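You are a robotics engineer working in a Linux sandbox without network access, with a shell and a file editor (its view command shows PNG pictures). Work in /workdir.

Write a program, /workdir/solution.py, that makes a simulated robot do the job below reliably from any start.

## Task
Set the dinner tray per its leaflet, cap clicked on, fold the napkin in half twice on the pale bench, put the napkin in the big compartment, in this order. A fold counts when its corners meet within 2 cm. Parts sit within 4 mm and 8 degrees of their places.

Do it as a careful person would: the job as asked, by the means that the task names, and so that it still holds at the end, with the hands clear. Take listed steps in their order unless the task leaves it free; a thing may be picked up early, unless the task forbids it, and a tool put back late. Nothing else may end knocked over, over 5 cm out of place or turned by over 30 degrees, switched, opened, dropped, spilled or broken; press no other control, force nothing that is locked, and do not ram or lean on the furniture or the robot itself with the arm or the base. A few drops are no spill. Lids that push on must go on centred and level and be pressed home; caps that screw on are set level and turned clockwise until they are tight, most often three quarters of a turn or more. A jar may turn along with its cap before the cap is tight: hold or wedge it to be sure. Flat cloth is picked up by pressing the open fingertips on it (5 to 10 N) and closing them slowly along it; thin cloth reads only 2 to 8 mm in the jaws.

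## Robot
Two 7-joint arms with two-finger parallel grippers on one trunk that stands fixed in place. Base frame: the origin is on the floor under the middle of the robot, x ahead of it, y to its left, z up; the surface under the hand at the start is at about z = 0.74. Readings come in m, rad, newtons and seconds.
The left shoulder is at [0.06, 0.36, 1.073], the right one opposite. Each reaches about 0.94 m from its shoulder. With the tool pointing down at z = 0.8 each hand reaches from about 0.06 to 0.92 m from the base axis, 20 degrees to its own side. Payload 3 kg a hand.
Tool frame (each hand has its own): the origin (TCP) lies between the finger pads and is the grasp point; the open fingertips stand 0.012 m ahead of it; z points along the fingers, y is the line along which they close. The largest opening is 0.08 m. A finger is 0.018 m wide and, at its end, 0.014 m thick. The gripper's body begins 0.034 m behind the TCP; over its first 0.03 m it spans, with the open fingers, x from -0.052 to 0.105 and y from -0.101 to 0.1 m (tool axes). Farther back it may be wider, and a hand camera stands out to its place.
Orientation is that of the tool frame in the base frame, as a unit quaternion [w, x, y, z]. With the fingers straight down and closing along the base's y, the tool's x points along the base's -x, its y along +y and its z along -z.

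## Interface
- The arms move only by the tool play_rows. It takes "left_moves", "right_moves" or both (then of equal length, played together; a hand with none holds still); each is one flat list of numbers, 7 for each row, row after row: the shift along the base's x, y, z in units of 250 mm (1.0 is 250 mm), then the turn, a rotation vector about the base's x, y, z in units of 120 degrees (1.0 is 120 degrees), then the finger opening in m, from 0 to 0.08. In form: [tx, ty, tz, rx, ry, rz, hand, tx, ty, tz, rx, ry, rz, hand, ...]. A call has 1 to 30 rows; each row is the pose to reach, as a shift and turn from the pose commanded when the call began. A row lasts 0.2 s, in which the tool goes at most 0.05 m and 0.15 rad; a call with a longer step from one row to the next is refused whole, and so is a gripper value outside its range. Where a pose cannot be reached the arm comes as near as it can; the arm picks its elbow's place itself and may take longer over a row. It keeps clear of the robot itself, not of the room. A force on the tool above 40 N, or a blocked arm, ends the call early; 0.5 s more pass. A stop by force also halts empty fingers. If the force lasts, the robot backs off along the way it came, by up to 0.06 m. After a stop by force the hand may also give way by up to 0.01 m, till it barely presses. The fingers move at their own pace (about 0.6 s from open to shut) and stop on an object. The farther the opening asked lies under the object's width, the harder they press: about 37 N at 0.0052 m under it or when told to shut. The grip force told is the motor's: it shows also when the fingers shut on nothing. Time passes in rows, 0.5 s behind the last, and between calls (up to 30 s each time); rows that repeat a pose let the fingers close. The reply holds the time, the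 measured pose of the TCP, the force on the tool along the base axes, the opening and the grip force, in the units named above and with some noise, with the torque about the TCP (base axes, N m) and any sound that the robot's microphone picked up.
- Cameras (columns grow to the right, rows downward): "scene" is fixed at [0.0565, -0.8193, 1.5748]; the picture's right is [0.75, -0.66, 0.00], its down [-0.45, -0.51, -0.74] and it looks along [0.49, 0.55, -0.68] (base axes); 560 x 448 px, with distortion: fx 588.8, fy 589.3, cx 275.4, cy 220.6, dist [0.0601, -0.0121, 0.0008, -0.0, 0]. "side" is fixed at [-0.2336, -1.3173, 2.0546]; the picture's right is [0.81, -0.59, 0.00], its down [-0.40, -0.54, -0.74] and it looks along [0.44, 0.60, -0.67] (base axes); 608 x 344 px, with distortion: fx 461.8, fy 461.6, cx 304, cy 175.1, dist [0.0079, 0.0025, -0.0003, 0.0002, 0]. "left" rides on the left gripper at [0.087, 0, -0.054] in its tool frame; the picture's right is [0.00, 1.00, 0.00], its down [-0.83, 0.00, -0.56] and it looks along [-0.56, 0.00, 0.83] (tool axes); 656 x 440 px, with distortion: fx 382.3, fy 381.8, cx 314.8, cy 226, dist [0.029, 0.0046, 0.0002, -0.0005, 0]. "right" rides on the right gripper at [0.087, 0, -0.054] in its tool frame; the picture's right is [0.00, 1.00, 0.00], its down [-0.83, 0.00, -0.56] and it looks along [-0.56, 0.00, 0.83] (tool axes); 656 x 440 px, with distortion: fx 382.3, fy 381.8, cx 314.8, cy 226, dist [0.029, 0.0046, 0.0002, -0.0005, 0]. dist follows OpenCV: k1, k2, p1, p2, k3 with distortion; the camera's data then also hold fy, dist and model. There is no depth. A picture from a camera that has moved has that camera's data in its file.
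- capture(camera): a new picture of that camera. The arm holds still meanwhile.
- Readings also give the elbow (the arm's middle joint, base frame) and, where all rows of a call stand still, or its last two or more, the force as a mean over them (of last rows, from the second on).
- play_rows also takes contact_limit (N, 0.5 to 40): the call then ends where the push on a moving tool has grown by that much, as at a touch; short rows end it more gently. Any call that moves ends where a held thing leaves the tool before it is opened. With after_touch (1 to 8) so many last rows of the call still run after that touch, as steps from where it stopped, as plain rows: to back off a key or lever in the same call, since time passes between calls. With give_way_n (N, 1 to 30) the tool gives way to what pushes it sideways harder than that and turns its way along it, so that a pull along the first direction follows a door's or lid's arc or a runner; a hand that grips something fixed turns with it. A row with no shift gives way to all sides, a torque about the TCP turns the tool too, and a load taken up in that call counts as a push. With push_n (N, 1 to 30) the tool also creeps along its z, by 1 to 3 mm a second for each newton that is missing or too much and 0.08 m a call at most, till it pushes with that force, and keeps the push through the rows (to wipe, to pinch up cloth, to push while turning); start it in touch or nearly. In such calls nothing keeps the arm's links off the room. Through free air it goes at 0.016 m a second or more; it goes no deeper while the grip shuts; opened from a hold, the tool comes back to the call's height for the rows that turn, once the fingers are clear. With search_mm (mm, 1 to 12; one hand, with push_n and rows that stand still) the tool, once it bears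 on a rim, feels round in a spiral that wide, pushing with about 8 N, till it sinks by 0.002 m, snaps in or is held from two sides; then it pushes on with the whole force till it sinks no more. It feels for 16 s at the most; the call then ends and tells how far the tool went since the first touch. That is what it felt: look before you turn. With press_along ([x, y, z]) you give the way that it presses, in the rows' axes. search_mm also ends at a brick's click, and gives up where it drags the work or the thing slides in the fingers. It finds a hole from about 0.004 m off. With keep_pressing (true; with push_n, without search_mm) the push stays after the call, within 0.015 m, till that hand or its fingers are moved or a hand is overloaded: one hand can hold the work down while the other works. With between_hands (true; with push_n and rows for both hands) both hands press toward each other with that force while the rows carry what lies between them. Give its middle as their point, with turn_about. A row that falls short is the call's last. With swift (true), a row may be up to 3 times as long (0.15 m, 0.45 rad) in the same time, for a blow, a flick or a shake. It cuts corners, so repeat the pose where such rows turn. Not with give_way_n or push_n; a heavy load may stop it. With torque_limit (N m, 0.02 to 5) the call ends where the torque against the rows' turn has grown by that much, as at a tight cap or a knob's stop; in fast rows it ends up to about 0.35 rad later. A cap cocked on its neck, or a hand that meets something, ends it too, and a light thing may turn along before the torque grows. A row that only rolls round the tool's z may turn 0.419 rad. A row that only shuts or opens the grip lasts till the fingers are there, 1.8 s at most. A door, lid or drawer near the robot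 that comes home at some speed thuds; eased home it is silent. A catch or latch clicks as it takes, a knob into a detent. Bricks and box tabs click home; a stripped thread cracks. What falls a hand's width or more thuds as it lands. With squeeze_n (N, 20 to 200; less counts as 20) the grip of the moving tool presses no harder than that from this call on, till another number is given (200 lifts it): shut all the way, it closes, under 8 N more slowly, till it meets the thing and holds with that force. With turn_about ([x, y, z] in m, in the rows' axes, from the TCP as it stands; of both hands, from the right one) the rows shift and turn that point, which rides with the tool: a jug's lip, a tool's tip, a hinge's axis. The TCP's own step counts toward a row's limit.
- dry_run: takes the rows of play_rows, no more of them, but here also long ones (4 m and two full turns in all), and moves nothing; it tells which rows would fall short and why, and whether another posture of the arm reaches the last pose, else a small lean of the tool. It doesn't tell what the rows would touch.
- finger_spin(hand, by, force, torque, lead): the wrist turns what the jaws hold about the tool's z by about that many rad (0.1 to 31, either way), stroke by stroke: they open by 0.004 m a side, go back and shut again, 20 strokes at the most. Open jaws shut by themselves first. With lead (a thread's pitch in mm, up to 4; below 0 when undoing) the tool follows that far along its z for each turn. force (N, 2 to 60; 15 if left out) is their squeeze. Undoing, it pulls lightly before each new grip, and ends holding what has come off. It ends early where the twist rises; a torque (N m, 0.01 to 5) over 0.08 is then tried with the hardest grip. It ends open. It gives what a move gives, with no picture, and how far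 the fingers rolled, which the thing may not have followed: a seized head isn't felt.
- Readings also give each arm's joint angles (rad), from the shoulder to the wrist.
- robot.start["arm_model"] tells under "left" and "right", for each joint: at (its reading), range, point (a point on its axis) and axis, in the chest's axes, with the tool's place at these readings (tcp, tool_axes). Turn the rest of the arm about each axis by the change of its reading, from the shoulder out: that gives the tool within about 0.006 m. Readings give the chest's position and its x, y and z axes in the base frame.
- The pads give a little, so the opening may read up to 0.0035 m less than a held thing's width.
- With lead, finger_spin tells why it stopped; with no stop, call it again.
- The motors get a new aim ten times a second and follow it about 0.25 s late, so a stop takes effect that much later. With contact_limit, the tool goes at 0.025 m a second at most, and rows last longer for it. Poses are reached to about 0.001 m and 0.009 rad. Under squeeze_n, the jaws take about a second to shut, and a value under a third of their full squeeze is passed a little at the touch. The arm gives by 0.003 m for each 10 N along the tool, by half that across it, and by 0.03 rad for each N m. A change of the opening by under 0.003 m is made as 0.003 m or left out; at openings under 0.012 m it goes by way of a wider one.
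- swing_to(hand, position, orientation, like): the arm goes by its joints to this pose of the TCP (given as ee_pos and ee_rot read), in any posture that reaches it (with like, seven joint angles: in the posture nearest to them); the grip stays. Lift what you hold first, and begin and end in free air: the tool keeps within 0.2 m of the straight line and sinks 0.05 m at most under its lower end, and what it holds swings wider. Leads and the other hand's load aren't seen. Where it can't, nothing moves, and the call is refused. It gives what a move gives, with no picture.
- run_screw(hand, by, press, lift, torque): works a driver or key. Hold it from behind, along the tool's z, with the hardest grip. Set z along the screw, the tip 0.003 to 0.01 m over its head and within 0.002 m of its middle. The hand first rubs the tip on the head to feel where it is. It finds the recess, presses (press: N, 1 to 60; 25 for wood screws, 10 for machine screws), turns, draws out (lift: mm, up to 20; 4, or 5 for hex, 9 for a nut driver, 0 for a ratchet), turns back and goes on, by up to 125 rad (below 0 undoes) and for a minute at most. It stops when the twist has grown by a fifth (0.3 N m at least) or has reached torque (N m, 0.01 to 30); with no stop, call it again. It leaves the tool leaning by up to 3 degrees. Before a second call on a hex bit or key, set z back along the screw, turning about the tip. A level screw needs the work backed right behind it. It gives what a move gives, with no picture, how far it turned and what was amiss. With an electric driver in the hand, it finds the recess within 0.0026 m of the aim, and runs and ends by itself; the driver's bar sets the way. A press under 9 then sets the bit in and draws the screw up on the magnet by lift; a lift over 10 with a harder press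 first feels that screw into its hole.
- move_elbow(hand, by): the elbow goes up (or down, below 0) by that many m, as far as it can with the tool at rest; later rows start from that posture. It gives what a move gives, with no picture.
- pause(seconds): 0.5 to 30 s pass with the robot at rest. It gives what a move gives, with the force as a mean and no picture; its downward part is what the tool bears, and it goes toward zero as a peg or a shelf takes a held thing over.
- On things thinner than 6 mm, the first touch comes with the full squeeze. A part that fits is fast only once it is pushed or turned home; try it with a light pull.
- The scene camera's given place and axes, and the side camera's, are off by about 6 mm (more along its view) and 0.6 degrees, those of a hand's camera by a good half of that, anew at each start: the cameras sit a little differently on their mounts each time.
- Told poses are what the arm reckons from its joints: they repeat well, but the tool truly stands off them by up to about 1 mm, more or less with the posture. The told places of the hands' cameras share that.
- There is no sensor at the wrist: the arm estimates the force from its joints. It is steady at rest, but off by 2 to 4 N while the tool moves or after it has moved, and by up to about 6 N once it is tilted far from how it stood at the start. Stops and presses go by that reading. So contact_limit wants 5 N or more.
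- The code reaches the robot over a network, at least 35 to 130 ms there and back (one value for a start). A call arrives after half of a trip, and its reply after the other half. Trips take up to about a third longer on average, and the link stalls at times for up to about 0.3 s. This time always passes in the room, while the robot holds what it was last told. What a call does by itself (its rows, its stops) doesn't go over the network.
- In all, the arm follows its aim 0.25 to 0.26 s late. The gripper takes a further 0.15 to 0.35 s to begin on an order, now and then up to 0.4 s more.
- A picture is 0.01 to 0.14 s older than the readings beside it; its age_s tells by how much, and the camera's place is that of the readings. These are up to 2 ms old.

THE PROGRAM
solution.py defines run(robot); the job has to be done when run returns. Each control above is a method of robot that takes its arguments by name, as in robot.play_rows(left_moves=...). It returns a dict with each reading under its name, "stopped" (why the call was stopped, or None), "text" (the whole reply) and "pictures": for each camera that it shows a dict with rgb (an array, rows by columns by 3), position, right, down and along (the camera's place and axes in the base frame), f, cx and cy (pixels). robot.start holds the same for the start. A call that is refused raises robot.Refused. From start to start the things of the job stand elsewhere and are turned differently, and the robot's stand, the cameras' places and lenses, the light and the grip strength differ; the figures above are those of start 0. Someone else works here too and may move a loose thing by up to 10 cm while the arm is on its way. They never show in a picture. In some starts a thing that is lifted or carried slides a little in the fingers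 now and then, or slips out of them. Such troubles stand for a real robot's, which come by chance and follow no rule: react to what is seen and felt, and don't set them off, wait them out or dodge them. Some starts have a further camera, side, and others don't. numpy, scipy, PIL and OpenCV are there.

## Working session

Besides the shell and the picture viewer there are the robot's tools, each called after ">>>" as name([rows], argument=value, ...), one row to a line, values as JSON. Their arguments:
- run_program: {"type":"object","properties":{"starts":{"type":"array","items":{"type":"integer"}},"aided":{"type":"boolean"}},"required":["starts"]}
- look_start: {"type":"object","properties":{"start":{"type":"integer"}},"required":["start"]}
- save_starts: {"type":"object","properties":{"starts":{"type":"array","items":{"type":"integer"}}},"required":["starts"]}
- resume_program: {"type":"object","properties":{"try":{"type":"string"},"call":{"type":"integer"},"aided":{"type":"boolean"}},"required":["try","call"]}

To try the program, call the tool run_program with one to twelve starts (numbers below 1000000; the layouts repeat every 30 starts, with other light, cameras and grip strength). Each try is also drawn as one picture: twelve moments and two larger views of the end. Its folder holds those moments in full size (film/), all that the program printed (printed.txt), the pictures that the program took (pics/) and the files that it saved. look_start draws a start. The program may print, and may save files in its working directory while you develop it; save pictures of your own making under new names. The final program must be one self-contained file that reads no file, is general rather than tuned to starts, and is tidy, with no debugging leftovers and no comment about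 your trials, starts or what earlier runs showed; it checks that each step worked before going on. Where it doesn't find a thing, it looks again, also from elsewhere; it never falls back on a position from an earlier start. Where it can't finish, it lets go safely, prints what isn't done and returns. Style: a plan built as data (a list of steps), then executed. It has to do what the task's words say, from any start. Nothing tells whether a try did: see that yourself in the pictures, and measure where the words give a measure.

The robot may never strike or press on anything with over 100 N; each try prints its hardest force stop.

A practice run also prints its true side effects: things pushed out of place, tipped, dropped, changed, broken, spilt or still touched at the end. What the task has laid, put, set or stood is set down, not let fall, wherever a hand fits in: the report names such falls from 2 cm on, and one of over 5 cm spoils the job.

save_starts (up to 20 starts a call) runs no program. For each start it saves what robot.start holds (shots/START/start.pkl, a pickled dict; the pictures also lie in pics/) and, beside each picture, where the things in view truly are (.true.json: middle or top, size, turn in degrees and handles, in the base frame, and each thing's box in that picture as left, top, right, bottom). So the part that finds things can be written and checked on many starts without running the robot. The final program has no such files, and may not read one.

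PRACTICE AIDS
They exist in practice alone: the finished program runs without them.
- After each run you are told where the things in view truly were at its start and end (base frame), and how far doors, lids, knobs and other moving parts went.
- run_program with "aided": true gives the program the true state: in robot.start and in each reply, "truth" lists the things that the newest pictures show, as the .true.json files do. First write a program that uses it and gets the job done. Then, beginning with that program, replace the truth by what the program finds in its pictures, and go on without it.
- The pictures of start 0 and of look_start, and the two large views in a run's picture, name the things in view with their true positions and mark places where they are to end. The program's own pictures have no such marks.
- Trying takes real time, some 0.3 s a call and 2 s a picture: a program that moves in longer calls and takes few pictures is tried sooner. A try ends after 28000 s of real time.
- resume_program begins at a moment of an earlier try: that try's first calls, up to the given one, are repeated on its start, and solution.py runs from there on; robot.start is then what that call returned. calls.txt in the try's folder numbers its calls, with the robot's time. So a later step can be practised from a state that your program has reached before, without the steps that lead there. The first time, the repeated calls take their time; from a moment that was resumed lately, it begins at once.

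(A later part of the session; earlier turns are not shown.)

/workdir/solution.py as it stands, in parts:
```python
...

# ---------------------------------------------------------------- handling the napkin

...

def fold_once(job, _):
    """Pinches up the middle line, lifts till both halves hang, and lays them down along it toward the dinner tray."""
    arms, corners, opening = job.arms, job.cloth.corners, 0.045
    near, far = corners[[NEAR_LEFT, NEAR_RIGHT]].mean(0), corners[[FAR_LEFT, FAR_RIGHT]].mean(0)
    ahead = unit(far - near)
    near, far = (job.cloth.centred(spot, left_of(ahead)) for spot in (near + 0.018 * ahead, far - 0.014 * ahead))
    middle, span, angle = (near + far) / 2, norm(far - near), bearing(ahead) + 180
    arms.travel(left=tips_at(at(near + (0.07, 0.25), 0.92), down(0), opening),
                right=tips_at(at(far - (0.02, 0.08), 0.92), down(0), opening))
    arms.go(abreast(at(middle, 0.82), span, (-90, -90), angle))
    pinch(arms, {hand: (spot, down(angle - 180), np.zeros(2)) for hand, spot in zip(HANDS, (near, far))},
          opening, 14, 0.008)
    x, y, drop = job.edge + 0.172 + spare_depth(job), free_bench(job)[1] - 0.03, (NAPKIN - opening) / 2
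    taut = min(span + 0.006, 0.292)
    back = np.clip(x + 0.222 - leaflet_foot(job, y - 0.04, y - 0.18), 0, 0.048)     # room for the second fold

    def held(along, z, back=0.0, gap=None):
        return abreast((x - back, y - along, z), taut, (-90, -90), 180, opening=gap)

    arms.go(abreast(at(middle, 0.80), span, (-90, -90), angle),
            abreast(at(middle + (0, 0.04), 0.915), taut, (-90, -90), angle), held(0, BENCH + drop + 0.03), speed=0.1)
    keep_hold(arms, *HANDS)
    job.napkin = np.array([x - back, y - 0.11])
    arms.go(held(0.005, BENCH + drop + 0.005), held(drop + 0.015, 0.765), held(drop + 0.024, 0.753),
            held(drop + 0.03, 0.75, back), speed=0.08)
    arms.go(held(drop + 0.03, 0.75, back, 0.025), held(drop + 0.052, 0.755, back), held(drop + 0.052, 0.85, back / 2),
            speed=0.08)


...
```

```bash
cd /workdir && cat src/a_base.py src/b_arms.py src/f_job.py
```

```text
"""Sets the dinner tray, folds the napkin twice and lays it in the big compartment."""
import contextlib
import copy
import functools
import math
from collections import Counter, namedtuple

import cv2
import numpy as np
from scipy import ndimage
from scipy.optimize import least_squares
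from scipy.spatial.transform import Rotation

HANDS = ("left", "right")
UP = np.array([0.0, 0.0, 1.0])
BENCH = 0.74                # height of the bench top
TIP = 0.012                 # the fingertips stand this far ahead of the TCP
WIDE = 0.08                 # the largest opening
ROW_TIME = 0.2
CAMERA = np.array([0.087, 0.0, -0.054])     # a hand's camera and its line of sight, in tool axes
SIGHT = np.array([-0.5626, 0.0, 0.8267])
FINGERS_DOWN = Rotation.from_quat([0.0, 1.0, 0.0, 0.0])


class Failed(Exception):
    """Something that could not be done."""


# ---------------------------------------------------------------- geometry (m and degrees)

def norm(v):
    return np.linalg.norm(v, axis=-1)


def unit(v):
    v = np.asarray(v, float)
    return v / np.maximum(norm(v), 1e-12)[..., None]


def heading(angle):
    return np.stack([np.cos(np.radians(angle)), np.sin(np.radians(angle))], -1)


def bearing(v):
    return math.degrees(math.atan2(v[1], v[0]))


def left_of(v):
    v = np.asarray(v, float)
    return np.stack([-v[..., 1], v[..., 0]], -1)


def wrap(angle, period=360.0):
    return (angle + period / 2) % period - period / 2


def at(xy, z):
    xy = np.asarray(xy, float)[..., :2]
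    return np.concatenate([xy, np.broadcast_to(z, xy.shape[:-1])[..., None]], -1)


def placed(local, pose):
    """Plane points given in the frame of a pose (x, y, yaw), in the base frame."""
    local, ahead = np.asarray(local, float), heading(pose[2])
    return np.asarray(pose[:2]) + local[..., :1] * ahead + local[..., 1:2] * left_of(ahead)


def seen_from(points, pose):
    """The inverse of placed."""
    offset, ahead = np.asarray(points, float)[..., :2] - pose[:2], heading(pose[2])
    return np.stack([offset @ ahead, offset @ left_of(ahead)], -1)


def down(yaw=0.0, pitch=0.0):
    """Fingers down. At yaw 0 the camera is on the robot's side; pitch leans the fingertips toward it."""
    return Rotation.from_euler("yz", [pitch, yaw], degrees=True) * FINGERS_DOWN


def tips_at(point, rotation, opening=None):
    """The waypoint that brings the fingertips to a point."""
    return np.asarray(point, float) - rotation.apply([0, 0, TIP]), rotation, opening


def looking_at(xy, height, yaw=0.0, pitch=34.0, opening=WIDE):
    """The waypoint from which a hand's camera, this high over the bench, has a spot in its middle."""
    rotation = down(yaw, pitch)
    sight = rotation.apply(SIGHT)
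    return at(xy, BENCH) + sight * height / sight[2] - rotation.apply(CAMERA), rotation, opening


# ---------------------------------------------------------------- arms

SHOULDER = {"left": np.array([0.06, 0.36]), "right": np.array([0.06, -0.36])}
WRIST_MIDDLE = {"left": -45.0, "right": 45.0}   # the middle of the yaw's range, from the arm's bearing
WRIST_SWING = 150.0
SAFE_HEIGHT = 0.89                              # the TCP passes over all that lies on the bench


def free_yaw(hand, xy, yaw):
    """The yaw as the wrist counts it at this spot, and how far it lies from the end of its range."""
    middle = bearing(xy[:2] - SHOULDER[hand]) + WRIST_MIDDLE[hand]
    return middle + wrap(yaw - middle), WRIST_SWING - abs(wrap(yaw - middle))


class Arms:
    """Moves the hands through waypoints (position, rotation, opening); None keeps the last value."""

    def __init__(self, robot):
        self.robot = robot
        self.state = robot.start
        self.snaps = 0          # how often the microphone has heard something click home
        self.grip = {hand: min(WIDE, robot.start[hand + "_opening"]) for hand in HANDS}

    def pos(self, hand):
        return np.array(self.state[hand + "_ee_pos"], float)

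    def rot(self, hand):
        w, x, y, z = self.state[hand + "_ee_rot"]
        return Rotation.from_quat([x, y, z, w])

    def tips(self, hand):
        return self.pos(hand) + self.rot(hand).apply([0, 0, TIP])

    def yaw(self, hand):
        return free_yaw(hand, self.pos(hand), bearing(self.rot(hand).apply([0, 1, 0])) - 90)[0]

    def opening(self, hand):
        return self.state[hand + "_opening"]

    def holds(self, hand):
        return self.opening(hand) > self.grip[hand] + 0.001 and self.state[hand + "_grasp_force"] > 1

    def call(self, name, **arguments):
        reply = getattr(self.robot, name)(**arguments)
        if "left_ee_pos" in reply:
            self.state = reply
        self.snaps += "snap" in reply["text"].partition("heard")[2]
        return reply

    def _rows(self, paths, speed, turn_speed):
        """Cuts the legs between waypoints into rows, the same number for both hands."""
        last = {hand: (self.pos(hand), self.rot(hand), self.grip[hand]) for hand in paths}
        rows = {hand: [] for hand in paths}
        for leg in zip(*paths.values()):
            goals, count = {}, 1
            for hand, waypoint in zip(paths, leg):
                given = tuple(waypoint) + (None,) * (3 - len(waypoint))
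                p, r, g = (old if new is None else new for old, new in zip(last[hand], given))
                goals[hand] = (np.asarray(p, float), r, g)
                count = max(count, math.ceil(norm(p - last[hand][0]) / (speed * ROW_TIME)),
                            math.ceil((r * last[hand][1].inv()).magnitude() / (turn_speed * ROW_TIME)))
            for hand, (p, r, g) in goals.items():
                p0, r0, _ = last[hand]
                turn = (r * r0.inv()).as_rotvec()
                rows[hand] += [(p0 + (p - p0) * k / count, Rotation.from_rotvec(turn * k / count) * r0, g)
                               for k in range(1, count + 1)]
            last = goals
        return rows

    def _moves(self, rows):
        moves = {}
        for hand, own in rows.items():
            p0, r0 = self.pos(hand), self.rot(hand)
            moves[hand + "_moves"] = [float(v) for p, r, g in own for v in (
                *((p - p0) / 0.25), *((r * r0.inv()).as_rotvec() / math.radians(120)), np.clip(g, 0, WIDE))]
        return moves

    def follow(self, paths, speed=0.2, turn_speed=0.7, **options):
        """Plays {hand: waypoints}; gives why it was stopped, or None."""
        rows = self._rows(paths, speed, turn_speed)
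        total = len(next(iter(rows.values())))
        size = math.ceil(total / math.ceil(total / 30))
        for first in range(0, total, size):
            part = {hand: own[first:first + size] for hand, own in rows.items()}
            reply = self.call("play_rows", **self._moves(part), **options)
            self.grip.update({hand: own[-1][2] for hand, own in part.items()})
            if reply["stopped"]:
                return reply["stopped"]
            for hand, own in part.items():
                p, r, _ = own[-1]
                if "push_n" not in options and (norm(self.pos(hand) - p) > 0.015
                                                or (self.rot(hand) * r.inv()).magnitude() > 0.08):
                    return f"the {hand} arm fell short"
        return None

    def move(self, hand, *waypoints, **options):
        return self.follow({hand: list(waypoints)}, **options)

    def go(self, *poses, **options):
        """Plays a list of {hand: waypoint}, which has to run through."""
        stopped = self.follow({hand: [pose[hand] for pose in poses] for hand in poses[0]}, **options)
        if stopped:
            raise Failed(stopped)

    def rise(self, hand, by, opening=None):
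        return self.move(hand, (self.pos(hand) + by * UP, None, opening), speed=0.12)

    def straighten(self, hand, slack=0.7):
        """Brings the elbow back over the line from shoulder to hand, if it has wandered off."""
        joints = self.state[hand + "_joint angles"]
        toward = math.radians(bearing(self.pos(hand)[:2] - SHOULDER[hand]))
        if max(abs(joints[2]), abs(joints[4])) > slack:
            self.go({hand: (at(self.pos(hand), max(self.pos(hand)[2], SAFE_HEIGHT + 0.06)),)})
            roll = toward - math.radians(self.yaw(hand))
            side = 1 if hand == "right" else -1
            with contextlib.suppress(self.robot.Refused):
                self.call("swing_to", hand=hand, position=self.state[hand + "_ee_pos"],
                          orientation=self.state[hand + "_ee_rot"],
                          like=[side * toward, joints[1], 0.0, joints[3], 0.0, joints[5], side * roll])

    def travel(self, **goals):
        """Takes empty hands up, over and down to their waypoints, turning each wrist the way it can."""
        legs = [{}, {}, {}, {}]
        for hand, (position, rotation, opening) in goals.items():
            self.straighten(hand)
            here = self.pos(hand)
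            first, last = (at(p, max(p[2], SAFE_HEIGHT)) for p in (here, position))
            turn = free_yaw(hand, position, bearing(rotation.apply([0, 1, 0])) - 90)[0] - self.yaw(hand)
            halfway = Rotation.from_euler("z", -turn / 2, degrees=True) * rotation
            for leg, waypoint in zip(legs, [(first,), ((first + last) / 2, halfway, opening), (last, rotation),
                                            (position,)]):
                leg[hand] = waypoint
        self.go(*legs, speed=0.24)


# ---------------------------------------------------------------- what is known of the scene

class Job:
    def __init__(self, robot):
        self.arms = Arms(robot)
        self.mount = {hand: np.zeros(6) for hand in HANDS}
        self.cast = {}
        self.done = set()       # the results that have been checked and still hold
        self.edge = None        # x of the bench's front edge
        self.leaflet = self.tray = self.prep = None         # poses (x, y, yaw)
        self.loose = {part: [] for part in PARTS}           # poses (middle, tilt, yaw) of parts yet to be set
        self.offsets = {}       # for each filled seat, how far its part stands off it
        self.in_vain = []       # poses at which a closer look showed nothing
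        self.lost_at = None     # where the right hand was when a step last failed
        self.napkin = None      # where the napkin was last seen or laid
        self.cloth = None       # how it lay at the last check

    def look(self, hand, waypoint=None):
        if waypoint is not None:
            self.arms.travel(**{hand: waypoint})
        picture = self.arms.call("capture", camera=hand)["pictures"][hand]
        if hand not in self.cast:
            self.cast[hand] = View(picture).colour_cast()
        return View(picture, self.mount[hand], self.cast[hand], self.arms.opening(hand))

    def seat_pose(self, seat):
        """The pose of the part that sits, or is to sit, in a seat."""
        xy = placed(np.add(seat.spot, self.offsets.get(seat, self.offsets.get(seat.under, 0))), self.tray)
        if seat.part is STICK:
            return np.r_[xy, seat.foot + STICK.radius, 90, self.tray[2] + 90]
        return np.r_[xy, seat.foot + seat.part.height / 2, 0, 0]

    def floor(self, xy, margin=0.0):
        """The height of the bench and the trays at these points, with all that is raised widened by a margin."""
        z = np.full(xy.shape[:-1], BENCH)
        for pose, relief in ((self.prep, PREP_RELIEF), (self.tray, TRAY_RELIEF)):
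            local = seen_from(xy, pose)
            for middle, size, height, raised in relief:
                z[np.all(np.abs(local - middle) < np.divide(size, 2) + raised * margin, -1)] = height
        return z

    def heights(self, xy, margin, without=None):
        """The same with the leaflet and the parts, but for the one at the pose given."""
        behind, aside = np.moveaxis(seen_from(xy, self.leaflet), -1, 0)
        facing = np.abs(aside + LEAFLET_WIDTH / 2) < LEAFLET_WIDTH / 2 + margin
        z = np.maximum(self.floor(xy, margin), BENCH + facing * np.minimum((behind + margin) * LEAFLET_RISE, LEAFLET_HEIGHT))
        things = [(part, pose) for part, poses in self.loose.items() for pose in poses if pose is not without]
        for part, pose in things + [(seat.part, self.seat_pose(seat)) for seat in self.offsets]:
            upright, lying = np.abs(heading(pose[3]))
            along, across = np.abs(np.moveaxis(seen_from(xy, pose[[0, 1, 4]]), -1, 0))
            near = np.hypot(np.maximum(along - lying * part.height / 2, 0), across) < part.radius + margin
            z = np.maximum(z, near * (pose[2] + upright * part.height / 2 + lying * part.radius))
        return z

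    def lowest(self, xy, yaw, underside, margin, without=None):
        """The lowest TCP height at which an upright hand, with these points as its underside, touches nothing."""
        return np.max(self.heights(placed(underside, (xy[0], xy[1], yaw)), margin, without) - underside[:, 2])


def hand_underside(opening):
    """Points of the fingers, knuckles, body and camera of an upright hand at yaw 0, from its TCP."""
    boxes = ((-0.010, 0.010, opening / 2 + 0.015, -TIP), (-0.014, 0.014, opening / 2 + 0.024, 0.012),
             (-0.032, 0.032, 0.101, 0.034), (-0.107, 0.0, 0.024, 0.034))
    faces = [np.meshgrid(np.linspace(near, far, math.ceil((far - near) / 0.007) + 1),
                         np.linspace(-half, half, math.ceil(half / 0.0035) + 1), z) for near, far, half, z in boxes]
    return np.concatenate([np.stack(face, -1).reshape(-1, 3) for face in faces])


def let_go(job):
    """Sets down whatever the hands hold, and takes them up."""
    arms = job.arms
    job.lost_at = arms.pos("right")[:2]
    for hand in HANDS:
        if arms.holds(hand):
            arms.move(hand, (at(arms.pos(hand), BENCH + TIP + 0.004),), speed=0.025, contact_limit=6)
            arms.move(hand, (None, None, min(WIDE, arms.opening(hand) + 0.012)))
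    for hand in HANDS:
        if arms.pos(hand)[2] < SAFE_HEIGHT - 0.01:
            outward = unit(arms.pos(hand)[:2] - SHOULDER[hand])
            arms.rise(hand, 0.04)
            arms.move(hand, (at(arms.pos(hand)[:2] + 0.01 * outward, SAFE_HEIGHT),))


# ---------------------------------------------------------------- the first look round

AHEAD_OF_RIGHT = ((0.56, -0.50), (0.60, -0.25), (0.60, -0.68), (0.52, 0.0))
PARKED = {"left": (np.array([0.45, 0.45, 1.08]), down(0), WIDE), "right": (np.array([0.45, -0.55, 1.05]), down(0), WIDE)}


def look_down_on(job, xy, height=0.30, pitch=15.0, turn=0.0):
    """A picture of a spot by the right hand's camera, from as near as that hand gets."""
    away = np.asarray(xy[:2]) - SHOULDER["right"]
    spot = SHOULDER["right"] + unit(away) * np.clip(norm(away), 0.38, 0.66)
    return job.look("right", looking_at(spot, height, np.clip(bearing(away) - 15, 0, 30) + turn, pitch))


def search_tray(job, spots, colour, size, height, pitch):
    """Looks at spot after spot till a tray shows whole; gives its rough pose and the picture."""
    for spot in spots:
        for _ in range(2):
            view = look_down_on(job, spot, height, pitch)
            pose, whole = find_box(view, colour(view), size, TRAY_TOP, spot)
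            if whole:
                return pose, view
            if pose is None:
                break
            spot = pose[:2] + np.clip(2 * (pose[:2] - spot), -0.04, 0.04)
    raise Failed("a tray is nowhere to be seen")


def find_dinner_tray(job):
    rough, view = search_tray(job, AHEAD_OF_RIGHT, tray_colour, TRAY_SIZE, 0.45, 34)
    job.tray = fit_tray([view], rough, job.mount["right"], 0)[0]
    return view


def survey(job):
    """Finds the trays, the bench's edge and the leaflet, and how the right camera sits on its mount."""
    job.arms.travel(left=PARKED["left"])
    views = [find_dinner_tray(job)]
    for yaw, z in ((-60, 0.94), (30, 0.94), (120, 0.94), (120, 0.86), (30, 0.86), (-60, 0.86)):
        job.arms.go({"right": (at(placed((-0.03, 0), job.tray), z), down(yaw))})
        views.append(job.look("right"))
    tray, mount, traced = fit_tray(views, job.tray, np.zeros(6), 1)
    if traced < 0.55:
        raise Failed("the dinner tray did not keep still")
    job.tray, job.mount["right"] = tray, mount
    job.leaflet = job.edge = None
    for y in (-0.2, -0.3, -0.1):
        if job.leaflet is None:
            job.leaflet = find_leaflet(job.look("right", looking_at((0.72, y), 0.40, 0, 8)))
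        if job.edge is None:
            job.edge = find_bench_edge(job.look("right", looking_at((0.44, y), 0.30, 0, 34)), y)
    if job.leaflet is None or job.edge is None:
        raise Failed("the leaflet or the bench's edge is not to be seen")
    rough, view = search_tray(job, ((0.47, 0.08), (0.50, -0.12), (0.58, 0.1)), prep_colour, PREP_SIZE, 0.36, 15)
    job.prep = fit_prep_tray(view, rough)
    note_parts(job, view)
    job.done.add(SURVEYED)
```

```bash
cd /workdir && cat src/c_view.py src/d_things.py; cat dev/t2.py dev/t3.py dev/x.py; cat tools/build.sh
```

```text
# ---------------------------------------------------------------- pictures

BENCH_TINT = np.array([0.12, -0.23])        # log(R/G) and log(B/G) of the pale bench in neutral light
FINGER_ROW = 350                            # the fingers show from this row down


def ramp(value, low, high):
    return np.clip((value - low) / (high - low), 0, 1)


class View:
    """A hand camera's picture. mount corrects the camera's place and axes, cast its colours."""

    def __init__(self, picture, mount=np.zeros(6), cast=np.zeros(2), opening=0.0):
        self.finger_gap = 1700 * opening
        self.told = (np.array(picture["position"], float),
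                     Rotation.from_matrix(np.array([picture["right"], picture["down"], picture["along"]]).T))
        self.f = np.array([picture["f"], picture.get("fy", picture["f"])], float)
        self.centre = np.array([picture["cx"], picture["cy"]], float)
        self.dist = np.array(picture.get("dist", np.zeros(5)), float)
        self.rgb = np.asarray(picture["rgb"])
        smooth = cv2.GaussianBlur(self.rgb.astype(np.float32), (0, 0), 0.8)
        self.tone = np.sqrt(smooth / 255)
        level = np.log(smooth + 6)
        self.red = level[..., 0] - level[..., 1] - np.float32(cast[0])
        self.blue = level[..., 2] - level[..., 1] - np.float32(cast[1])
        self.light = level[..., 1] - np.percentile(level[::4, ::4, 1], 90).astype(np.float32)
        self._mount(mount)

    def _mount(self, mount):
        position, rotation = self.told
        self.origin = position + rotation.apply(mount[:3])
        self.axes = (rotation * Rotation.from_rotvec(mount[3:])).as_matrix()

    def remounted(self, mount):
        other = copy.copy(self)
        other._mount(mount)
        return other

    def colour_cast(self):
        """How far the bench's tint in this picture lies from its tint in neutral light."""
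        tints = np.stack([self.red, self.blue], -1)[self.light > -0.35] - BENCH_TINT
        cast = np.zeros(2)
        for reach in (0.16, 0.08, 0.05):
            near = tints[norm(tints - cast) < reach]
            cast = np.median(near, 0) if len(near) > 2000 else cast
        return cast

    def project(self, points):
        q = (np.asarray(points, float) - self.origin) @ self.axes
        depth = np.maximum(q[..., 2], 1e-3)
        x, y = np.clip(q[..., 0] / depth, -1.6, 1.6), np.clip(q[..., 1] / depth, -1.6, 1.6)
        k1, k2, p1, p2, k3 = self.dist
        r2 = x * x + y * y
        radial = 1 + r2 * (k1 + r2 * (k2 + r2 * k3))
        u = x * radial + 2 * p1 * x * y + p2 * (r2 + 2 * x * x)
        v = y * radial + p1 * (r2 + 2 * y * y) + 2 * p2 * x * y
        return np.stack([u, v], -1) * self.f + self.centre

    def on_plane(self, pixels, z):
        """Where the rays through these pixels meet the height z."""
        matrix = np.array([[self.f[0], 0, self.centre[0]], [0, self.f[1], self.centre[1]], [0, 0, 1]])
        flat = cv2.undistortPoints(np.asarray(pixels, float).reshape(-1, 1, 2), matrix, self.dist).reshape(-1, 2)
        rays = np.column_stack([flat, np.ones(len(flat))]) @ self.axes.T
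        return (self.origin + rays * ((z - self.origin[2]) / np.minimum(rays[:, 2], -0.05))[:, None])[:, :2]

    def shows(self, pixels, margin=3):
        u, v = pixels[..., 0], pixels[..., 1]
        last_row = np.where(np.abs(u - self.centre[0]) < self.finger_gap - margin, len(self.rgb) - 1, FINGER_ROW)
        return (u > margin) & (u < self.rgb.shape[1] - 1 - margin) & (v > margin) & (v < last_row - margin)

    @staticmethod
    def sample(image, pixels):
        count = pixels.size // 2
        rows = np.resize(pixels.astype(np.float32), (count // 1000 + 1, 1000, 2))
        values = cv2.remap(np.asarray(image, np.float32), rows, None, cv2.INTER_LINEAR, borderMode=cv2.BORDER_REPLICATE)
        return values.reshape(rows.size // 2, -1)[:count].reshape(pixels.shape[:-1] + image.shape[2:])

    def from_above(self, image, grid, z):
        """An image's values on a grid of bench points at the height z, 0 where they are out of the picture."""
        pixels = self.project(at(grid, z))
        return self.sample(image, pixels) * self.shows(pixels)

    def grain(self):
        """The structure tensor: how strongly the picture changes along u and v."""
        du, dv = (cv2.Sobel(self.tone, cv2.CV_32F, *order) / 8 for order in ((1, 0), (0, 1)))
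        tensor = np.dstack([np.sum(a * b, -1) for a, b in ((du, du), (du, dv), (dv, dv))])
        return cv2.GaussianBlur(tensor, (0, 0), 1.1)

    def traced(self, points, tangents):
        """How well edges run along all strokes of each outline (outline, stroke, point, xyz), from 0 to 1."""
        pixels = self.project(points)
        u, v = np.moveaxis(unit(self.project(points + 1e-4 * tangents) - pixels), -1, 0)
        uu, uv, vv = np.moveaxis(self.sample(self.grain, pixels), -1, 0)
        along = np.abs(uu * u * u + 2 * uv * u * v + vv * v * v)
        clear = ramp(np.sqrt(np.abs(uu + vv - along)) - 1.3 * np.sqrt(along), 0.001, 0.012)
        drawn = u * u + v * v > 0.5
        shown = drawn & self.shows(pixels)
        counts = shown.sum(-1)
        strokes = np.log(0.1 + 0.9 * np.sum(clear * shown, -1) / np.maximum(counts, 1))
        whole = np.exp(np.sum(strokes * counts, -1) / np.maximum(counts.sum(-1), 1))
        return whole * np.minimum(1, counts.sum(-1) / (0.75 * drawn.sum((-1, -2))))

    def edges(self, points, tangents, reach, image):
        """Looks across a model's outline for edges, up to reach pixels off.

        Gives the edges' pixels, their normals, and their contrast (0 where out of the picture)."""
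        pixels = self.project(points)
        normals = left_of(unit(self.project(points + 1e-4 * tangents) - pixels))
        steps = np.arange(-reach - 1.5, reach + 1.6, 0.5)
        lines = self.sample(image, pixels[:, None] + steps[:, None] * normals[:, None])
        slopes = norm((lines[:, 4:] - lines[:, :-4]).reshape(len(pixels), len(steps) - 4, -1))
        before, middle, after = slopes[:, :-2], slopes[:, 1:-1], slopes[:, 2:]
        steps = steps[3:-3]
        peaks = middle * (middle >= before) * (middle > after)
        best = np.argmax(peaks * np.exp(-0.5 * (steps / reach) ** 2), 1)
        a, b, c, contrast = (v[np.arange(len(best)), best] for v in (before, middle, after, peaks))
        offsets = steps[best] + np.clip(0.25 * (a - c) / np.minimum(a - 2 * b + c, -1e-9), -0.25, 0.25)
        return pixels + offsets[:, None] * normals, normals, contrast * self.shows(pixels)


def settle(misses, start, spread, guess, weights, scale):
    """Robust least squares from a guess on; spread tells how far each parameter may lie from start."""
    x = (guess - start) / spread
    for _ in range(6):
        here = misses(start + x * spread)
        slopes = np.stack([misses(start + (x + step) * spread) - here for step in 0.01 * np.eye(len(x))], 1) / 0.01
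        weighted = slopes.T * weights / (1 + (here / scale) ** 2)
        x = x - np.linalg.solve(weighted @ slopes + np.eye(len(x)), weighted @ here + x)
    return start + x * spread


def fit_outline(model, start, spread, reaches, guide=None, guess=None, faint=0.03):
    """Moves a model's parameters till its outline lies on the pictures' edges.

    model(parameters) lists (view, points, tangents). The wide searches go by the map guide(view), if given.
    Gives the parameters and the share of the outline in view that has an edge under it."""
    start = np.asarray(start, float)
    best = start if guess is None else guess
    for reach in reaches:
        found = [view.edges(points, tangents, reach, guide(view) if guide and reach > 3 else view.tone)
                 for view, points, tangents in model(best)]
        pixels, normals, contrast = (np.concatenate(column) for column in zip(*found))
        weights = ramp(contrast, faint / 2, faint * 2)

        def misses(parameters):
            drawn = np.concatenate([view.project(points) for view, points, _ in model(parameters)])
            return np.sum((drawn - pixels) * normals, -1)

        best = settle(misses, start, np.asarray(spread, float), best, weights / 4, max(0.7, reach / 5))
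    drawn = norm(normals) > 0.5
    shown = np.concatenate([view.shows(view.project(points)) for view, points, _ in model(best)]) & drawn
    return best, np.sum((np.abs(misses(best)) < 1.2) * weights) / max(np.sum(shown), np.sum(drawn) / 2)


def outline_of(corners, z, step=0.004, inset=0.008):
    """Points and tangents along the sides of a level polygon."""
    points, tangents = [], []
    for a, b in zip(corners, np.roll(corners, -1, 0)):
        points.append(np.linspace(a + inset * unit(b - a), b - inset * unit(b - a), round(norm(b - a) / step)))
        tangents.append(np.tile(unit(b - a), (len(points[-1]), 1)))
    return at(np.concatenate(points), z), at(np.concatenate(tangents), 0)


def rectangle(length, width):
    return np.array([[-1, -1], [1, -1], [1, 1], [-1, 1]]) * [length / 2, width / 2]


def circle(radius, z, count=40):
    """Points and tangents round a level circle."""
    outward = heading(np.arange(count) * 360 / count)
    return at(radius * outward, z), at(left_of(outward), 0)


def joined(*outlines):
    return tuple(np.concatenate(column) for column in zip(*outlines))


def moved(outline, pose):
    """A level outline, shifted and turned to a pose."""
    points, tangents = outline
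    return at(placed(points, pose), points[:, 2]), at(placed(tangents, (0, 0, pose[2])), tangents[:, 2])


def grid_round(xy, reach, step):
    ticks = np.arange(-reach, reach + step / 2, step)
    return np.asarray(xy[:2]) + np.stack(np.meshgrid(ticks, ticks, indexing="ij"), -1)


def patches(mask, least):
    """The mask's connected patches of at least so many cells, largest first."""
    labels, _ = ndimage.label(mask)
    sizes = np.bincount(labels.ravel())[1:]
    return [labels == index + 1 for index in np.argsort(-sizes) if sizes[index] >= least]


# ---------------------------------------------------------------- the bench, the leaflet and the trays

LEAFLET_WIDTH, LEAFLET_HEIGHT, LEAFLET_RISE = 0.42, 0.265, 1.96     # it leans back: rise per m behind its foot
TRAY_SIZE, TRAY_TOP, TRAY_FLOOR = np.array([0.338, 0.248]), 0.757, 0.745
PREP_SIZE, PREP_TOP, PREP_FLOOR = np.array([0.240, 0.250]), 0.756, 0.744
CUP_WELL, DISH_WELL, FLASK_WELL = (-0.093, 0.075), (-0.093, 0.0), (-0.093, -0.075)     # in the tray's frame
COMPARTMENT, COMPARTMENT_SIZE = (0.055, 0.0), (0.215, 0.235)
SLOT, SLOT_SIZE, SLOT_RIBS = (-0.1485, 0.0), (0.028, 0.235), 0.7535

# Each tray's relief as middle, size, height, and whether it is raised (1) or sunk (-1).
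TRAY_RELIEF = (((0, 0), TRAY_SIZE, TRAY_TOP, 1), (COMPARTMENT, COMPARTMENT_SIZE, TRAY_FLOOR, -1),
               (SLOT, SLOT_SIZE, SLOT_RIBS, -1))
PREP_RELIEF = (((0, 0), PREP_SIZE, PREP_TOP, 1), ((0, 0), PREP_SIZE - 0.012, PREP_FLOOR, -1),
               ((-0.077, 0.06), (0.054, 0.008), PREP_TOP, 1), ((-0.077, -0.06), (0.054, 0.008), PREP_TOP, 1))

TRAY_RIM = outline_of(rectangle(*TRAY_SIZE), TRAY_TOP)
TRAY_LINES = joined(TRAY_RIM, outline_of(rectangle(*COMPARTMENT_SIZE) + COMPARTMENT, TRAY_TOP),
                    outline_of(rectangle(*SLOT_SIZE) + SLOT, TRAY_TOP),
                    *(moved(circle(radius, TRAY_TOP), (*well, 0))
                      for well, radius in ((CUP_WELL, 0.027), (DISH_WELL, 0.027), (FLASK_WELL, 0.021))))
PREP_RIM = outline_of(rectangle(*PREP_SIZE), PREP_TOP - 0.003, inset=0.016)


def bench_colour(view):
    return ramp(-norm(np.dstack([view.red, view.blue]) - BENCH_TINT), -0.11, -0.06) * ramp(view.light, -0.9, -0.6)


def tray_colour(view):
    return ramp(view.red + view.blue, -0.05, 0.2)


def prep_colour(view):
    return ramp(view.blue - view.red, -0.30, -0.14) * (view.light > -2.2)


def find_bench_edge(view, y):
    """The x of the bench's front edge near this y; None if it isn't in the picture."""
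    xs = np.arange(0.15, 0.5, 0.001)
    grid = np.stack(np.meshgrid(xs, y + np.linspace(-0.06, 0.06, 25), indexing="ij"), -1)
    shown = view.shows(view.project(at(grid, BENCH))).all(1)
    pale = view.from_above(ramp(view.light, -1.2, -0.3), grid, BENCH).mean(1)
    step = (pale[8:] - pale[:-8]) * shown[8:] * shown[:-8]
    return xs[np.argmax(ndimage.uniform_filter1d(step, 7)) + 4] if step.max() > 0.35 else None


def find_leaflet(view):
    """The left end of the leaflet's foot and the way it faces, as a pose; None if it isn't in the picture."""
    offsets = np.stack(np.meshgrid(np.arange(-0.1, 0.2, 0.002), np.arange(-0.2, 0.4, 0.004), indexing="ij"), -1)
    pale, red, best = bench_colour(view), ramp(view.red, 0.3, 0.5), (15, None)
    for yaw in range(-24, 25):
        grid = placed(offsets, (0.7, -0.25, yaw))
        bare = view.from_above(pale, grid, BENCH)
        covered = view.from_above(1 - pale, grid, BENCH)
        white = view.from_above((1 - pale) * (1 - red), grid, BENCH)
        step = bare[:-12] * bare[6:-6] * white[9:-3] * covered[12:]
        row = np.argmax(step.sum(1))
        if step[row].sum() > best[0]:
            run = patches(ndimage.binary_closing(step[row] > 0.25, np.ones(9)), 1)[0]
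            best = step[row].sum(), np.r_[grid[row + 7][run][-1], yaw]
    return best[1]


def find_box(view, colour, size, z, near):
    """The rough pose of the largest patch of this colour that may be a tray, and whether it has its full size."""
    grid = grid_round(near, 0.36, 0.003)
    mask = ndimage.binary_opening(view.from_above(colour, grid, z) > 0.5, iterations=3)
    for patch in patches(mask, 0.25 * np.prod(size) / 0.003 ** 2):
        centre, _, angle = cv2.minAreaRect(grid[patch].astype(np.float32))
        pose = np.r_[centre, wrap(angle, 90)]
        excess = np.ptp(seen_from(grid[patch], pose), axis=0) - size
        if np.all(excess < 0.03):
            return pose, np.all(excess > -0.016)
    return None, False


def fit_tray(views, pose, mount, unsure):
    """The dinner tray's pose, and the camera's mount if that is unsure (1) rather than known (0)."""
    spread = np.r_[0.01, 0.01, 3, np.r_[[0.004] * 3, [0.007] * 3] * max(unsure, 1e-3)]
    best = start = np.r_[pose, mount]
    for outline, reaches in ((TRAY_RIM, (16, 6) if unsure else (8,)), (TRAY_LINES, (3, 2))):
        best, held = fit_outline(lambda p: [(view.remounted(p[3:]), *moved(outline, p)) for view in views],
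                                 start, spread, reaches, tray_colour, guess=best)
    return best[:3], best[3:], held


def fit_prep_tray(view, pose):
    return fit_outline(lambda p: [(view, *moved(PREP_RIM, p))], pose, (0.01, 0.01, 3), (12, 5), prep_colour)[0]


def note_truth(tag,part,pose,score=None):
    ts=[t for t in SPY[0].truth or [] if part.name in t['name'] and (part is not CUP or 'lid' not in t['name'])]
    if not ts: print('T',tag,part.name,pose,score); return
    t=min(ts,key=lambda t:norm(pose[:3]-t['centre'])); print('T',tag,part.name,'err',((pose[:3]-t['centre'])*1000).round(1),'tilt',round(pose[3],1),t['tilt'],'yaw',round(pose[4]),score and round(score,2))
def spy(name,after):
    f=globals()[name]
    def g(*a,**k):
        r=f(*a,**k); after(r,*a,**k); return r
    globals()[name]=g
spy('measure',lambda r,job,part,*a: note_truth('measure',part,r) if r is not None else print('T measure none',part.name))
spy('find_lying',lambda r,*a: print('T   lying',[(p.round(3),round(float(s),2)) for p,s in r]))
spy('find_part',lambda r,view,part,m,tilt: sys._getframe(2).f_code.co_name!='parts_in' and print('T   close',tilt,[(round(p[3]),round(float(s),2)) for p,s in r[:3]]))
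spy('parts_in',lambda r,job,view,part,tilt: print('T found',part.name,tilt,[round(float(s),2) for _,s in r]) if tilt and part is not STICK or not r or r[-1][1]<.6 else 0)
spy('survey',lambda r,job: print('T survey',job.tray,job.prep,job.leaflet,job.edge,job.mount['right']))
def nap():
    t=[t for t in SPY[0].truth or [] if t['name']=='napkin']
    return (np.array(t[0]['own_corners']),t[0]) if t else (None,None)
def nap_line():
    C,t=nap()
    if C is None: return 'no truth'
    d=lambda i,j: round(1000*norm(C[i]-C[j]))
    return f"{(C*1000).round().astype(int).tolist()} open {t['lies_open']} d01 {d(0,1)} d23 {d(2,3)} d03 {d(0,3)} d12 {d(1,2)} d02 {d(0,2)} d13 {d(1,3)}".replace(', ',',')
_ci=Cloth.__init__
def _cloth(self,*a,**k):
    _ci(self,*a,**k)
    print('C',sys._getframe(2).f_code.co_name,self.whole,f'{self.area/NAPKIN**2:.3f}',(self.corners*1000).round().astype(int).tolist(),[round(1000*v) for v in self.sides]); print('N',nap_line())
Cloth.__init__=_cloth
spy('pinch',lambda r,arms,grips,*a,**k: print('P',[(h,arms.opening(h),arms.state[h+'_grasp_force']) for h in grips]))
spy('left_sees',lambda r,*a: print('C left sees',r))
_attempt=attempt
def attempt(job,action,step):
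    print('STEP',step.what,action.__name__,'call',SPY[0].n); _attempt(job,action,step)
    if action is check_seat: print('T offsets',{s.part.name:(o*1000).round(1).tolist() for s,o in job.offsets.items()},job.tray)
run=harness(run)
# tracing of cloth moves and state dumps; use after dev/t2.py
STATES={}
_attempt2=attempt
def attempt(job,action,step):
    _attempt2(job,action,step)
    STATES[SPY[0].n]=pickle.dumps({k:(v if k!='cloth' or v is None else dict(vars(v),points=v.points[::7],view=getattr(v.view,'index',None))) for k,v in vars(job).items() if k in('mount','cast','edge','leaflet','tray','prep','napkin','cloth')}|{'done':[s.what for s in PLAN if s.result in job.done]})
    pickle.dump(STATES,open('states.pkl','wb'))
def restore(run,call,undo=()):
    S=pickle.load(open(f'/workdir/runs/{run}/states.pkl','rb')); d=pickle.loads(S[max(k for k in S if k<=call)]); i0=Job.__init__
    def init(self,robot):
        i0(self,robot)
        for k,v in d.items():
            if k=='cloth' and v is not None: c=Cloth.__new__(Cloth); vars(c).update(v); v=c; c.view=old_view(run,c.view) if vars(c).get('view') is not None else None
            if k=='done': v={s.result for s in PLAN if s.what in v and s.result not in undo}
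            setattr(self,k,v)
        for st in PLAN[1:8]: self.offsets[st.result]=np.zeros(2)
        for h in HANDS:
            if self.arms.opening(h)<0.013: self.arms.grip[h]=0.0
        JOB[0]=self
    Job.__init__=init
JOB=[None]
_ji=Job.__init__
def _jinit(self,robot): _ji(self,robot); JOB[0]=self
Job.__init__=_jinit
def snap(tag,*cams):
    for c in cams: JOB[0].look(c,tag=tag)
    A=JOB[0].arms
    print('N',tag,nap_line(),'tips',[(A.tips(h)*1000).round().astype(int).tolist() for h in HANDS])
def trace(fn,first,cams):
    """plays the go() calls of function fn pose by pose from its first-th go on, with pictures"""
    g0=Arms.go; count=[0,0]
    def go(self,*poses,**k):
        if sys._getframe(1).f_code.co_name!=fn: return g0(self,*poses,**k)
        count[0]+=1
        if count[0]<first: return g0(self,*poses,**k)
        for p in poses:
            g0(self,p,**k); count[1]+=1; snap(f'{fn}{count[1]}',*cams)
    Arms.go=go
def stop_after(result):
    del PLAN[[s.result for s in PLAN].index(result)+1:]
def variant(options):
    k=int(open('/workdir/variant').read()); open('/workdir/variant','w').write(str(k+1)); print('V',k,options[k%len(options)]); return options[k%len(options)]
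def true_corners(job):
    C,_=nap(); job.cloth.corners=C[:,:2].copy()
def before(name,f):
    """runs f(job) before the step function name"""
    for i,s in enumerate(PLAN):
        if s.act.__name__==name:
            def g(job,r,a=s.act): f(job); a(job,r)
            g.__name__=name; PLAN[i]=s._replace(act=g)
def old_view(run,i):
    x=pickle.load(open(f'/workdir/runs/{run}/rec.pkl','rb'))[i]
    return View(dict(x[2],rgb=cv2.imdecode(x[2]['rgb'],1)),x[4]['mount'],x[4]['cast'],x[4][x[1]+'_opening'])
preset(7)
#!/bin/bash
# build.sh [dev harness file]: concatenates src into solution.py
cd /workdir; cat src/[a-z]_*.py > solution.py
[ -n "$1" ] && cat dev/harness.py "$@" >> solution.py
python3 -m pyflakes solution.py 2>/dev/null; python3 -c "import ast;ast.parse(open('solution.py').read())"
```

```bash
cd /workdir && python3 - <<'E'
s=open('runs/088_start9/solution.py').read()
i=s.index('# ---------------------------------------------------------------- handling the napkin')
j=s.index('def fold_once')
print(s[i:j])
E
cat tools/sum.py
```

```text
# ---------------------------------------------------------------- handling the napkin

SPREAD, SMOOTH, FOLDED_ONCE, FOLDED_TWICE, STOWED = "spread", "smooth", "folded once", "folded twice", "stowed"
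INSET = 0.02                # how far from both its edges a corner is pinched
HOLD_SPAN = 0.256           # between the hands that hold two such corners
ASIDE = {"left": (np.array([0.45, 0.30, 1.05]), down(0), WIDE), "right": (np.array([0.52, -0.52, 1.08]), down(0), WIDE)}


def abreast(middle, span, yaws, angle=90.0, pitches=(0, 0), opening=None):
    """Waypoints for both hands' fingertips, the left one at this bearing from the right one; the yaws hold for 90."""
    half = at(heading(angle), 0) * span / 2
    return {hand: tips_at(np.add(middle, sign * half), down(angle - 90 + yaw, pitch), opening)
            for hand, sign, yaw, pitch in zip(HANDS, (1, -1), yaws, pitches)}


def line_of_hands(arms):
    """The middle between both hands' fingertips, their span, and the left one's bearing from the right one."""
    left, right = (arms.tips(hand)[:2] for hand in HANDS)
    return (left + right) / 2, norm(left - right), bearing(left - right) % 360


def leaflet_foot(job, *ys):
    return min(job.leaflet[0] - (y - job.leaflet[1]) * math.tan(math.radians(job.leaflet[2])) for y in ys)


def free_bench(job):
    """The least and the greatest y between the two trays."""
    return placed(rectangle(*TRAY_SIZE), job.tray)[:, 1].max(), placed(rectangle(*PREP_SIZE), job.prep)[:, 1].min()


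def has_cloth(arms, hand):
    return 0.0012 < arms.opening(hand) < 0.013


def keep_hold(arms, *hands):
    if not all(has_cloth(arms, hand) for hand in hands):
        raise Failed("the napkin has slipped")


def pinch(arms, grips, opening, push=12, step=0.004, tilts=(0, 0)):
    """Presses the open fingers on the cloth and shuts them. grips: {hand: (spot, rotation, outward)}.

    Given an outward way, the inner finger stays and the outer one, tilted down on the bench, scoops up the edge."""
    def poses(hands, gap, z):
        tilt, waypoints = np.interp(gap, (0.012, opening), tilts[::-1]), {}
        for hand in hands:
            spot, rotation, outward = grips[hand]
            tipping = Rotation.from_rotvec(at(left_of(outward), 0) * tilt, degrees=True)
            waypoints[hand] = tips_at(at(spot - np.multiply(outward, opening - max(gap, 0.003)) / 2, z),
                                      tipping * rotation, gap)
        return waypoints

    empty, low = list(grips), BENCH + 0.0062
    for _ in range(2):
        arms.go(poses(empty, opening, BENCH + 0.05), poses(empty, opening, BENCH + 0.025), squeeze_n=200)
        arms.go(poses(empty, opening, low), speed=0.06)
        gaps = np.r_[[opening] * 6, np.arange(opening - step, 0.0119, -step), 0.006, 0, 0, 0]
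        rows = [poses(empty, gap, low) for gap in gaps]
        arms.follow({hand: [row[hand] for row in rows] for hand in empty}, push_n=push, press_along=[0, 0, -1])
        arms.follow({hand: [(None, None, 0.0), (arms.pos(hand) + 0.008 * UP,)] for hand in empty}, speed=0.06)
        empty = [hand for hand in empty if not has_cloth(arms, hand)]
        if not empty:
            return
    raise Failed("the fingers did not get hold of the napkin")


def corner_grip(job, corner, inward, yaw):
    """A pinch across a corner, turned from the yaw liked as little as keeps the fingers off the trays."""
    tips = hand_underside(0.04)
    spot = corner + INSET * math.sqrt(2) * heading(inward)
    for turn in (0, -10, 10, -20, 20, -30, 30):
        if job.floor(placed(tips[tips[:, 2] < 0], (*spot, yaw + turn)), 0.002).max() == BENCH:
            break
    return spot, down(yaw + turn), np.zeros(2)


def take_edge(job, heap):
    """Draws out the corner that sticks out of the heap, till the next one shows, and takes both."""
    arms = job.arms
    arms.travel(left=ASIDE["left"][:1] + (down(-45), WIDE))
    grip = corner_grip(job, heap.outermost(DIAGONALS[NEAR_RIGHT]), 45, 25)
    arms.travel(right=tips_at(at(grip[0], BENCH + 0.09), grip[1], 0.04))
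    pinch(arms, {"right": grip}, 0.04)
    goal = (grip[0][0] + 0.005, heap.points[:, 1].max() - 0.285)
    arms.go({"right": tips_at(at(grip[0], BENCH + 0.035), grip[1])},
            {"right": tips_at(at(goal, BENCH + 0.03), down(0))}, speed=0.12)
    keep_hold(arms, "right")
    drawn = Cloth(job.look("left", looking_at(heap.corners[NEAR_LEFT], 0.30, -45, 25)), on_bench(job))
    corner = drawn.outermost(DIAGONALS[NEAR_LEFT])
    inward = bearing(goal - INSET * np.ones(2) - corner) + 45
    grip = corner_grip(job, corner, inward, inward)
    arms.travel(left=tips_at(at(grip[0], BENCH + 0.09), grip[1], 0.04))
    pinch(arms, {"left": grip}, 0.04)


def spread(job, _):
    """Lifts the napkin by two corners and lays it out toward the robot, between the trays."""
    arms = job.arms
    take_edge(job, see_napkin(job, "left", 0.32))
    middle, span, angle = line_of_hands(arms)
    y = free_bench(job)[0] + 0.193
    far = min(job.edge + 0.34, leaflet_foot(job, y - 0.16, y + 0.16) - 0.025)

    def held(ahead, z, yaw=20, opening=None):
        return abreast((job.edge + ahead, y, z), HOLD_SPAN, (-45, yaw), opening=opening)

    arms.go({hand: (at(arms.pos(hand), BENCH + 0.065),) for hand in HANDS},
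            abreast(at(middle, 0.91), HOLD_SPAN, (-45, 10), angle),
            abreast(at(middle - (0.04, 0.06), 1.07), HOLD_SPAN, (-45, 20), (angle + 90) / 2),
            abreast((job.edge + 0.2, y + 0.16, 1.07), HOLD_SPAN, (-45, 20)), held(0.2, 1.07),
            held(far - job.edge, 1.06), speed=0.15)
    keep_hold(arms, *HANDS)
    job.napkin = np.array([job.edge + 0.17, y])
    arms.go(held(far - job.edge, 1.02), held(0.205, 0.90), held(0.135, 0.825, -15), held(0.085, 0.80, -15),
            held(0.073, 0.765, -15), held(0.06, 0.747, -15), speed=0.1)
    arms.go(*[held(0.06 - gap / 5, 0.747, -15, gap) for gap in (0.014, 0.022, 0.03, 0.04, 0.04)],
            held(0.054, 0.775, -15), held(0.074, 0.81, -15), held(0.115, 0.88, -15), speed=0.1)


def overlook(job, height, z=CLOTH):
    """Has the right camera look at the napkin, with the left hand out of the way."""
    if job.arms.pos("left")[1] < ASIDE["left"][0][1] - 0.15:
        job.arms.travel(left=ASIDE["left"])
    job.cloth = see_napkin(job, "right", height, z)
    return job.cloth


def check_spread(job, result):
    cloth = overlook(job, 0.42)
    if cloth.area > 0.78 * NAPKIN ** 2:
        job.done.add(result)


def smooth(job, _):
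    """Strokes the near corners outward with the shut left fingertips, which pulls out the pleats."""
    arms, cloth = job.arms, job.cloth
    arms.travel(right=ASIDE["right"])
    for near, far, yaw, aside in ((NEAR_LEFT, FAR_LEFT, 0, 0.010), (NEAR_RIGHT, FAR_RIGHT, -90, -0.018)):
        start = cloth.corners[near] - 0.017 * placed(DIAGONALS[near], (0, 0, cloth.yaw))
        end = start + (-np.clip(NAPKIN - 0.004 - cloth.side(near, far), 0.010, 0.035), aside)
        arms.travel(left=tips_at(at(start, BENCH + 0.015), down(yaw), 0.0))
        arms.move("left", *[tips_at(at(spot, BENCH - 0.0005), down(yaw)) for spot in (start, start, end, end)],
                  speed=0.04)
        arms.rise("left", 0.06)


def check_smooth(job, result):
    cloth = overlook(job, 0.42)
    if cloth.area > 0.9 * NAPKIN ** 2:
        job.done.add(result)



import sys,re,glob
for pre in sys.argv[1:]:
  for d in sorted(glob.glob(f'/workdir/runs/{pre}*/log.txt'),key=lambda d:int(d.split('start')[-1].split('/')[0])):
    out=[]; step=''; last=None; C=''
    L=open(d).read().split('\n')
    def flush():
        if last and step.startswith('check'):
            g=dict(re.findall(r'(d\d\d|open) ([\d.]+)',last)); s=step[6:]
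            if s in('spread','smooth'): out.append(f"{s[:2]} {g['open']}/{C}")
            elif s=='fold_once': out.append(f"F1 {g['d01']},{g['d23']}")
            else: out.append(f"{'F2' if s=='fold_twice' else 'END' if s=='stowed' else s} {g['d01']},{g['d23']}|{g['d03']},{g['d12']}|{g['d02']},{g['d13']}")
    for l in L:
        if l.startswith('STEP'): flush(); step=l.split(' call')[0].split()[-1]; last=None
        elif l.startswith('N [['): last=l
        elif l.startswith('C ') and len(l.split())>3: C=l.split()[3][1:4]
        elif l.startswith('V '): out.append(l)
        elif l.startswith('P '): pass
        elif re.match(r'[a-z].*: |Not done|[A-Za-z]*Error',l): flush(); last=None; out.append('!'+(step+':'+l.split(': ',1)[-1])[:70])
    flush()
    print(d.split('/')[-2].replace('start','s'),'; '.join(out))
```

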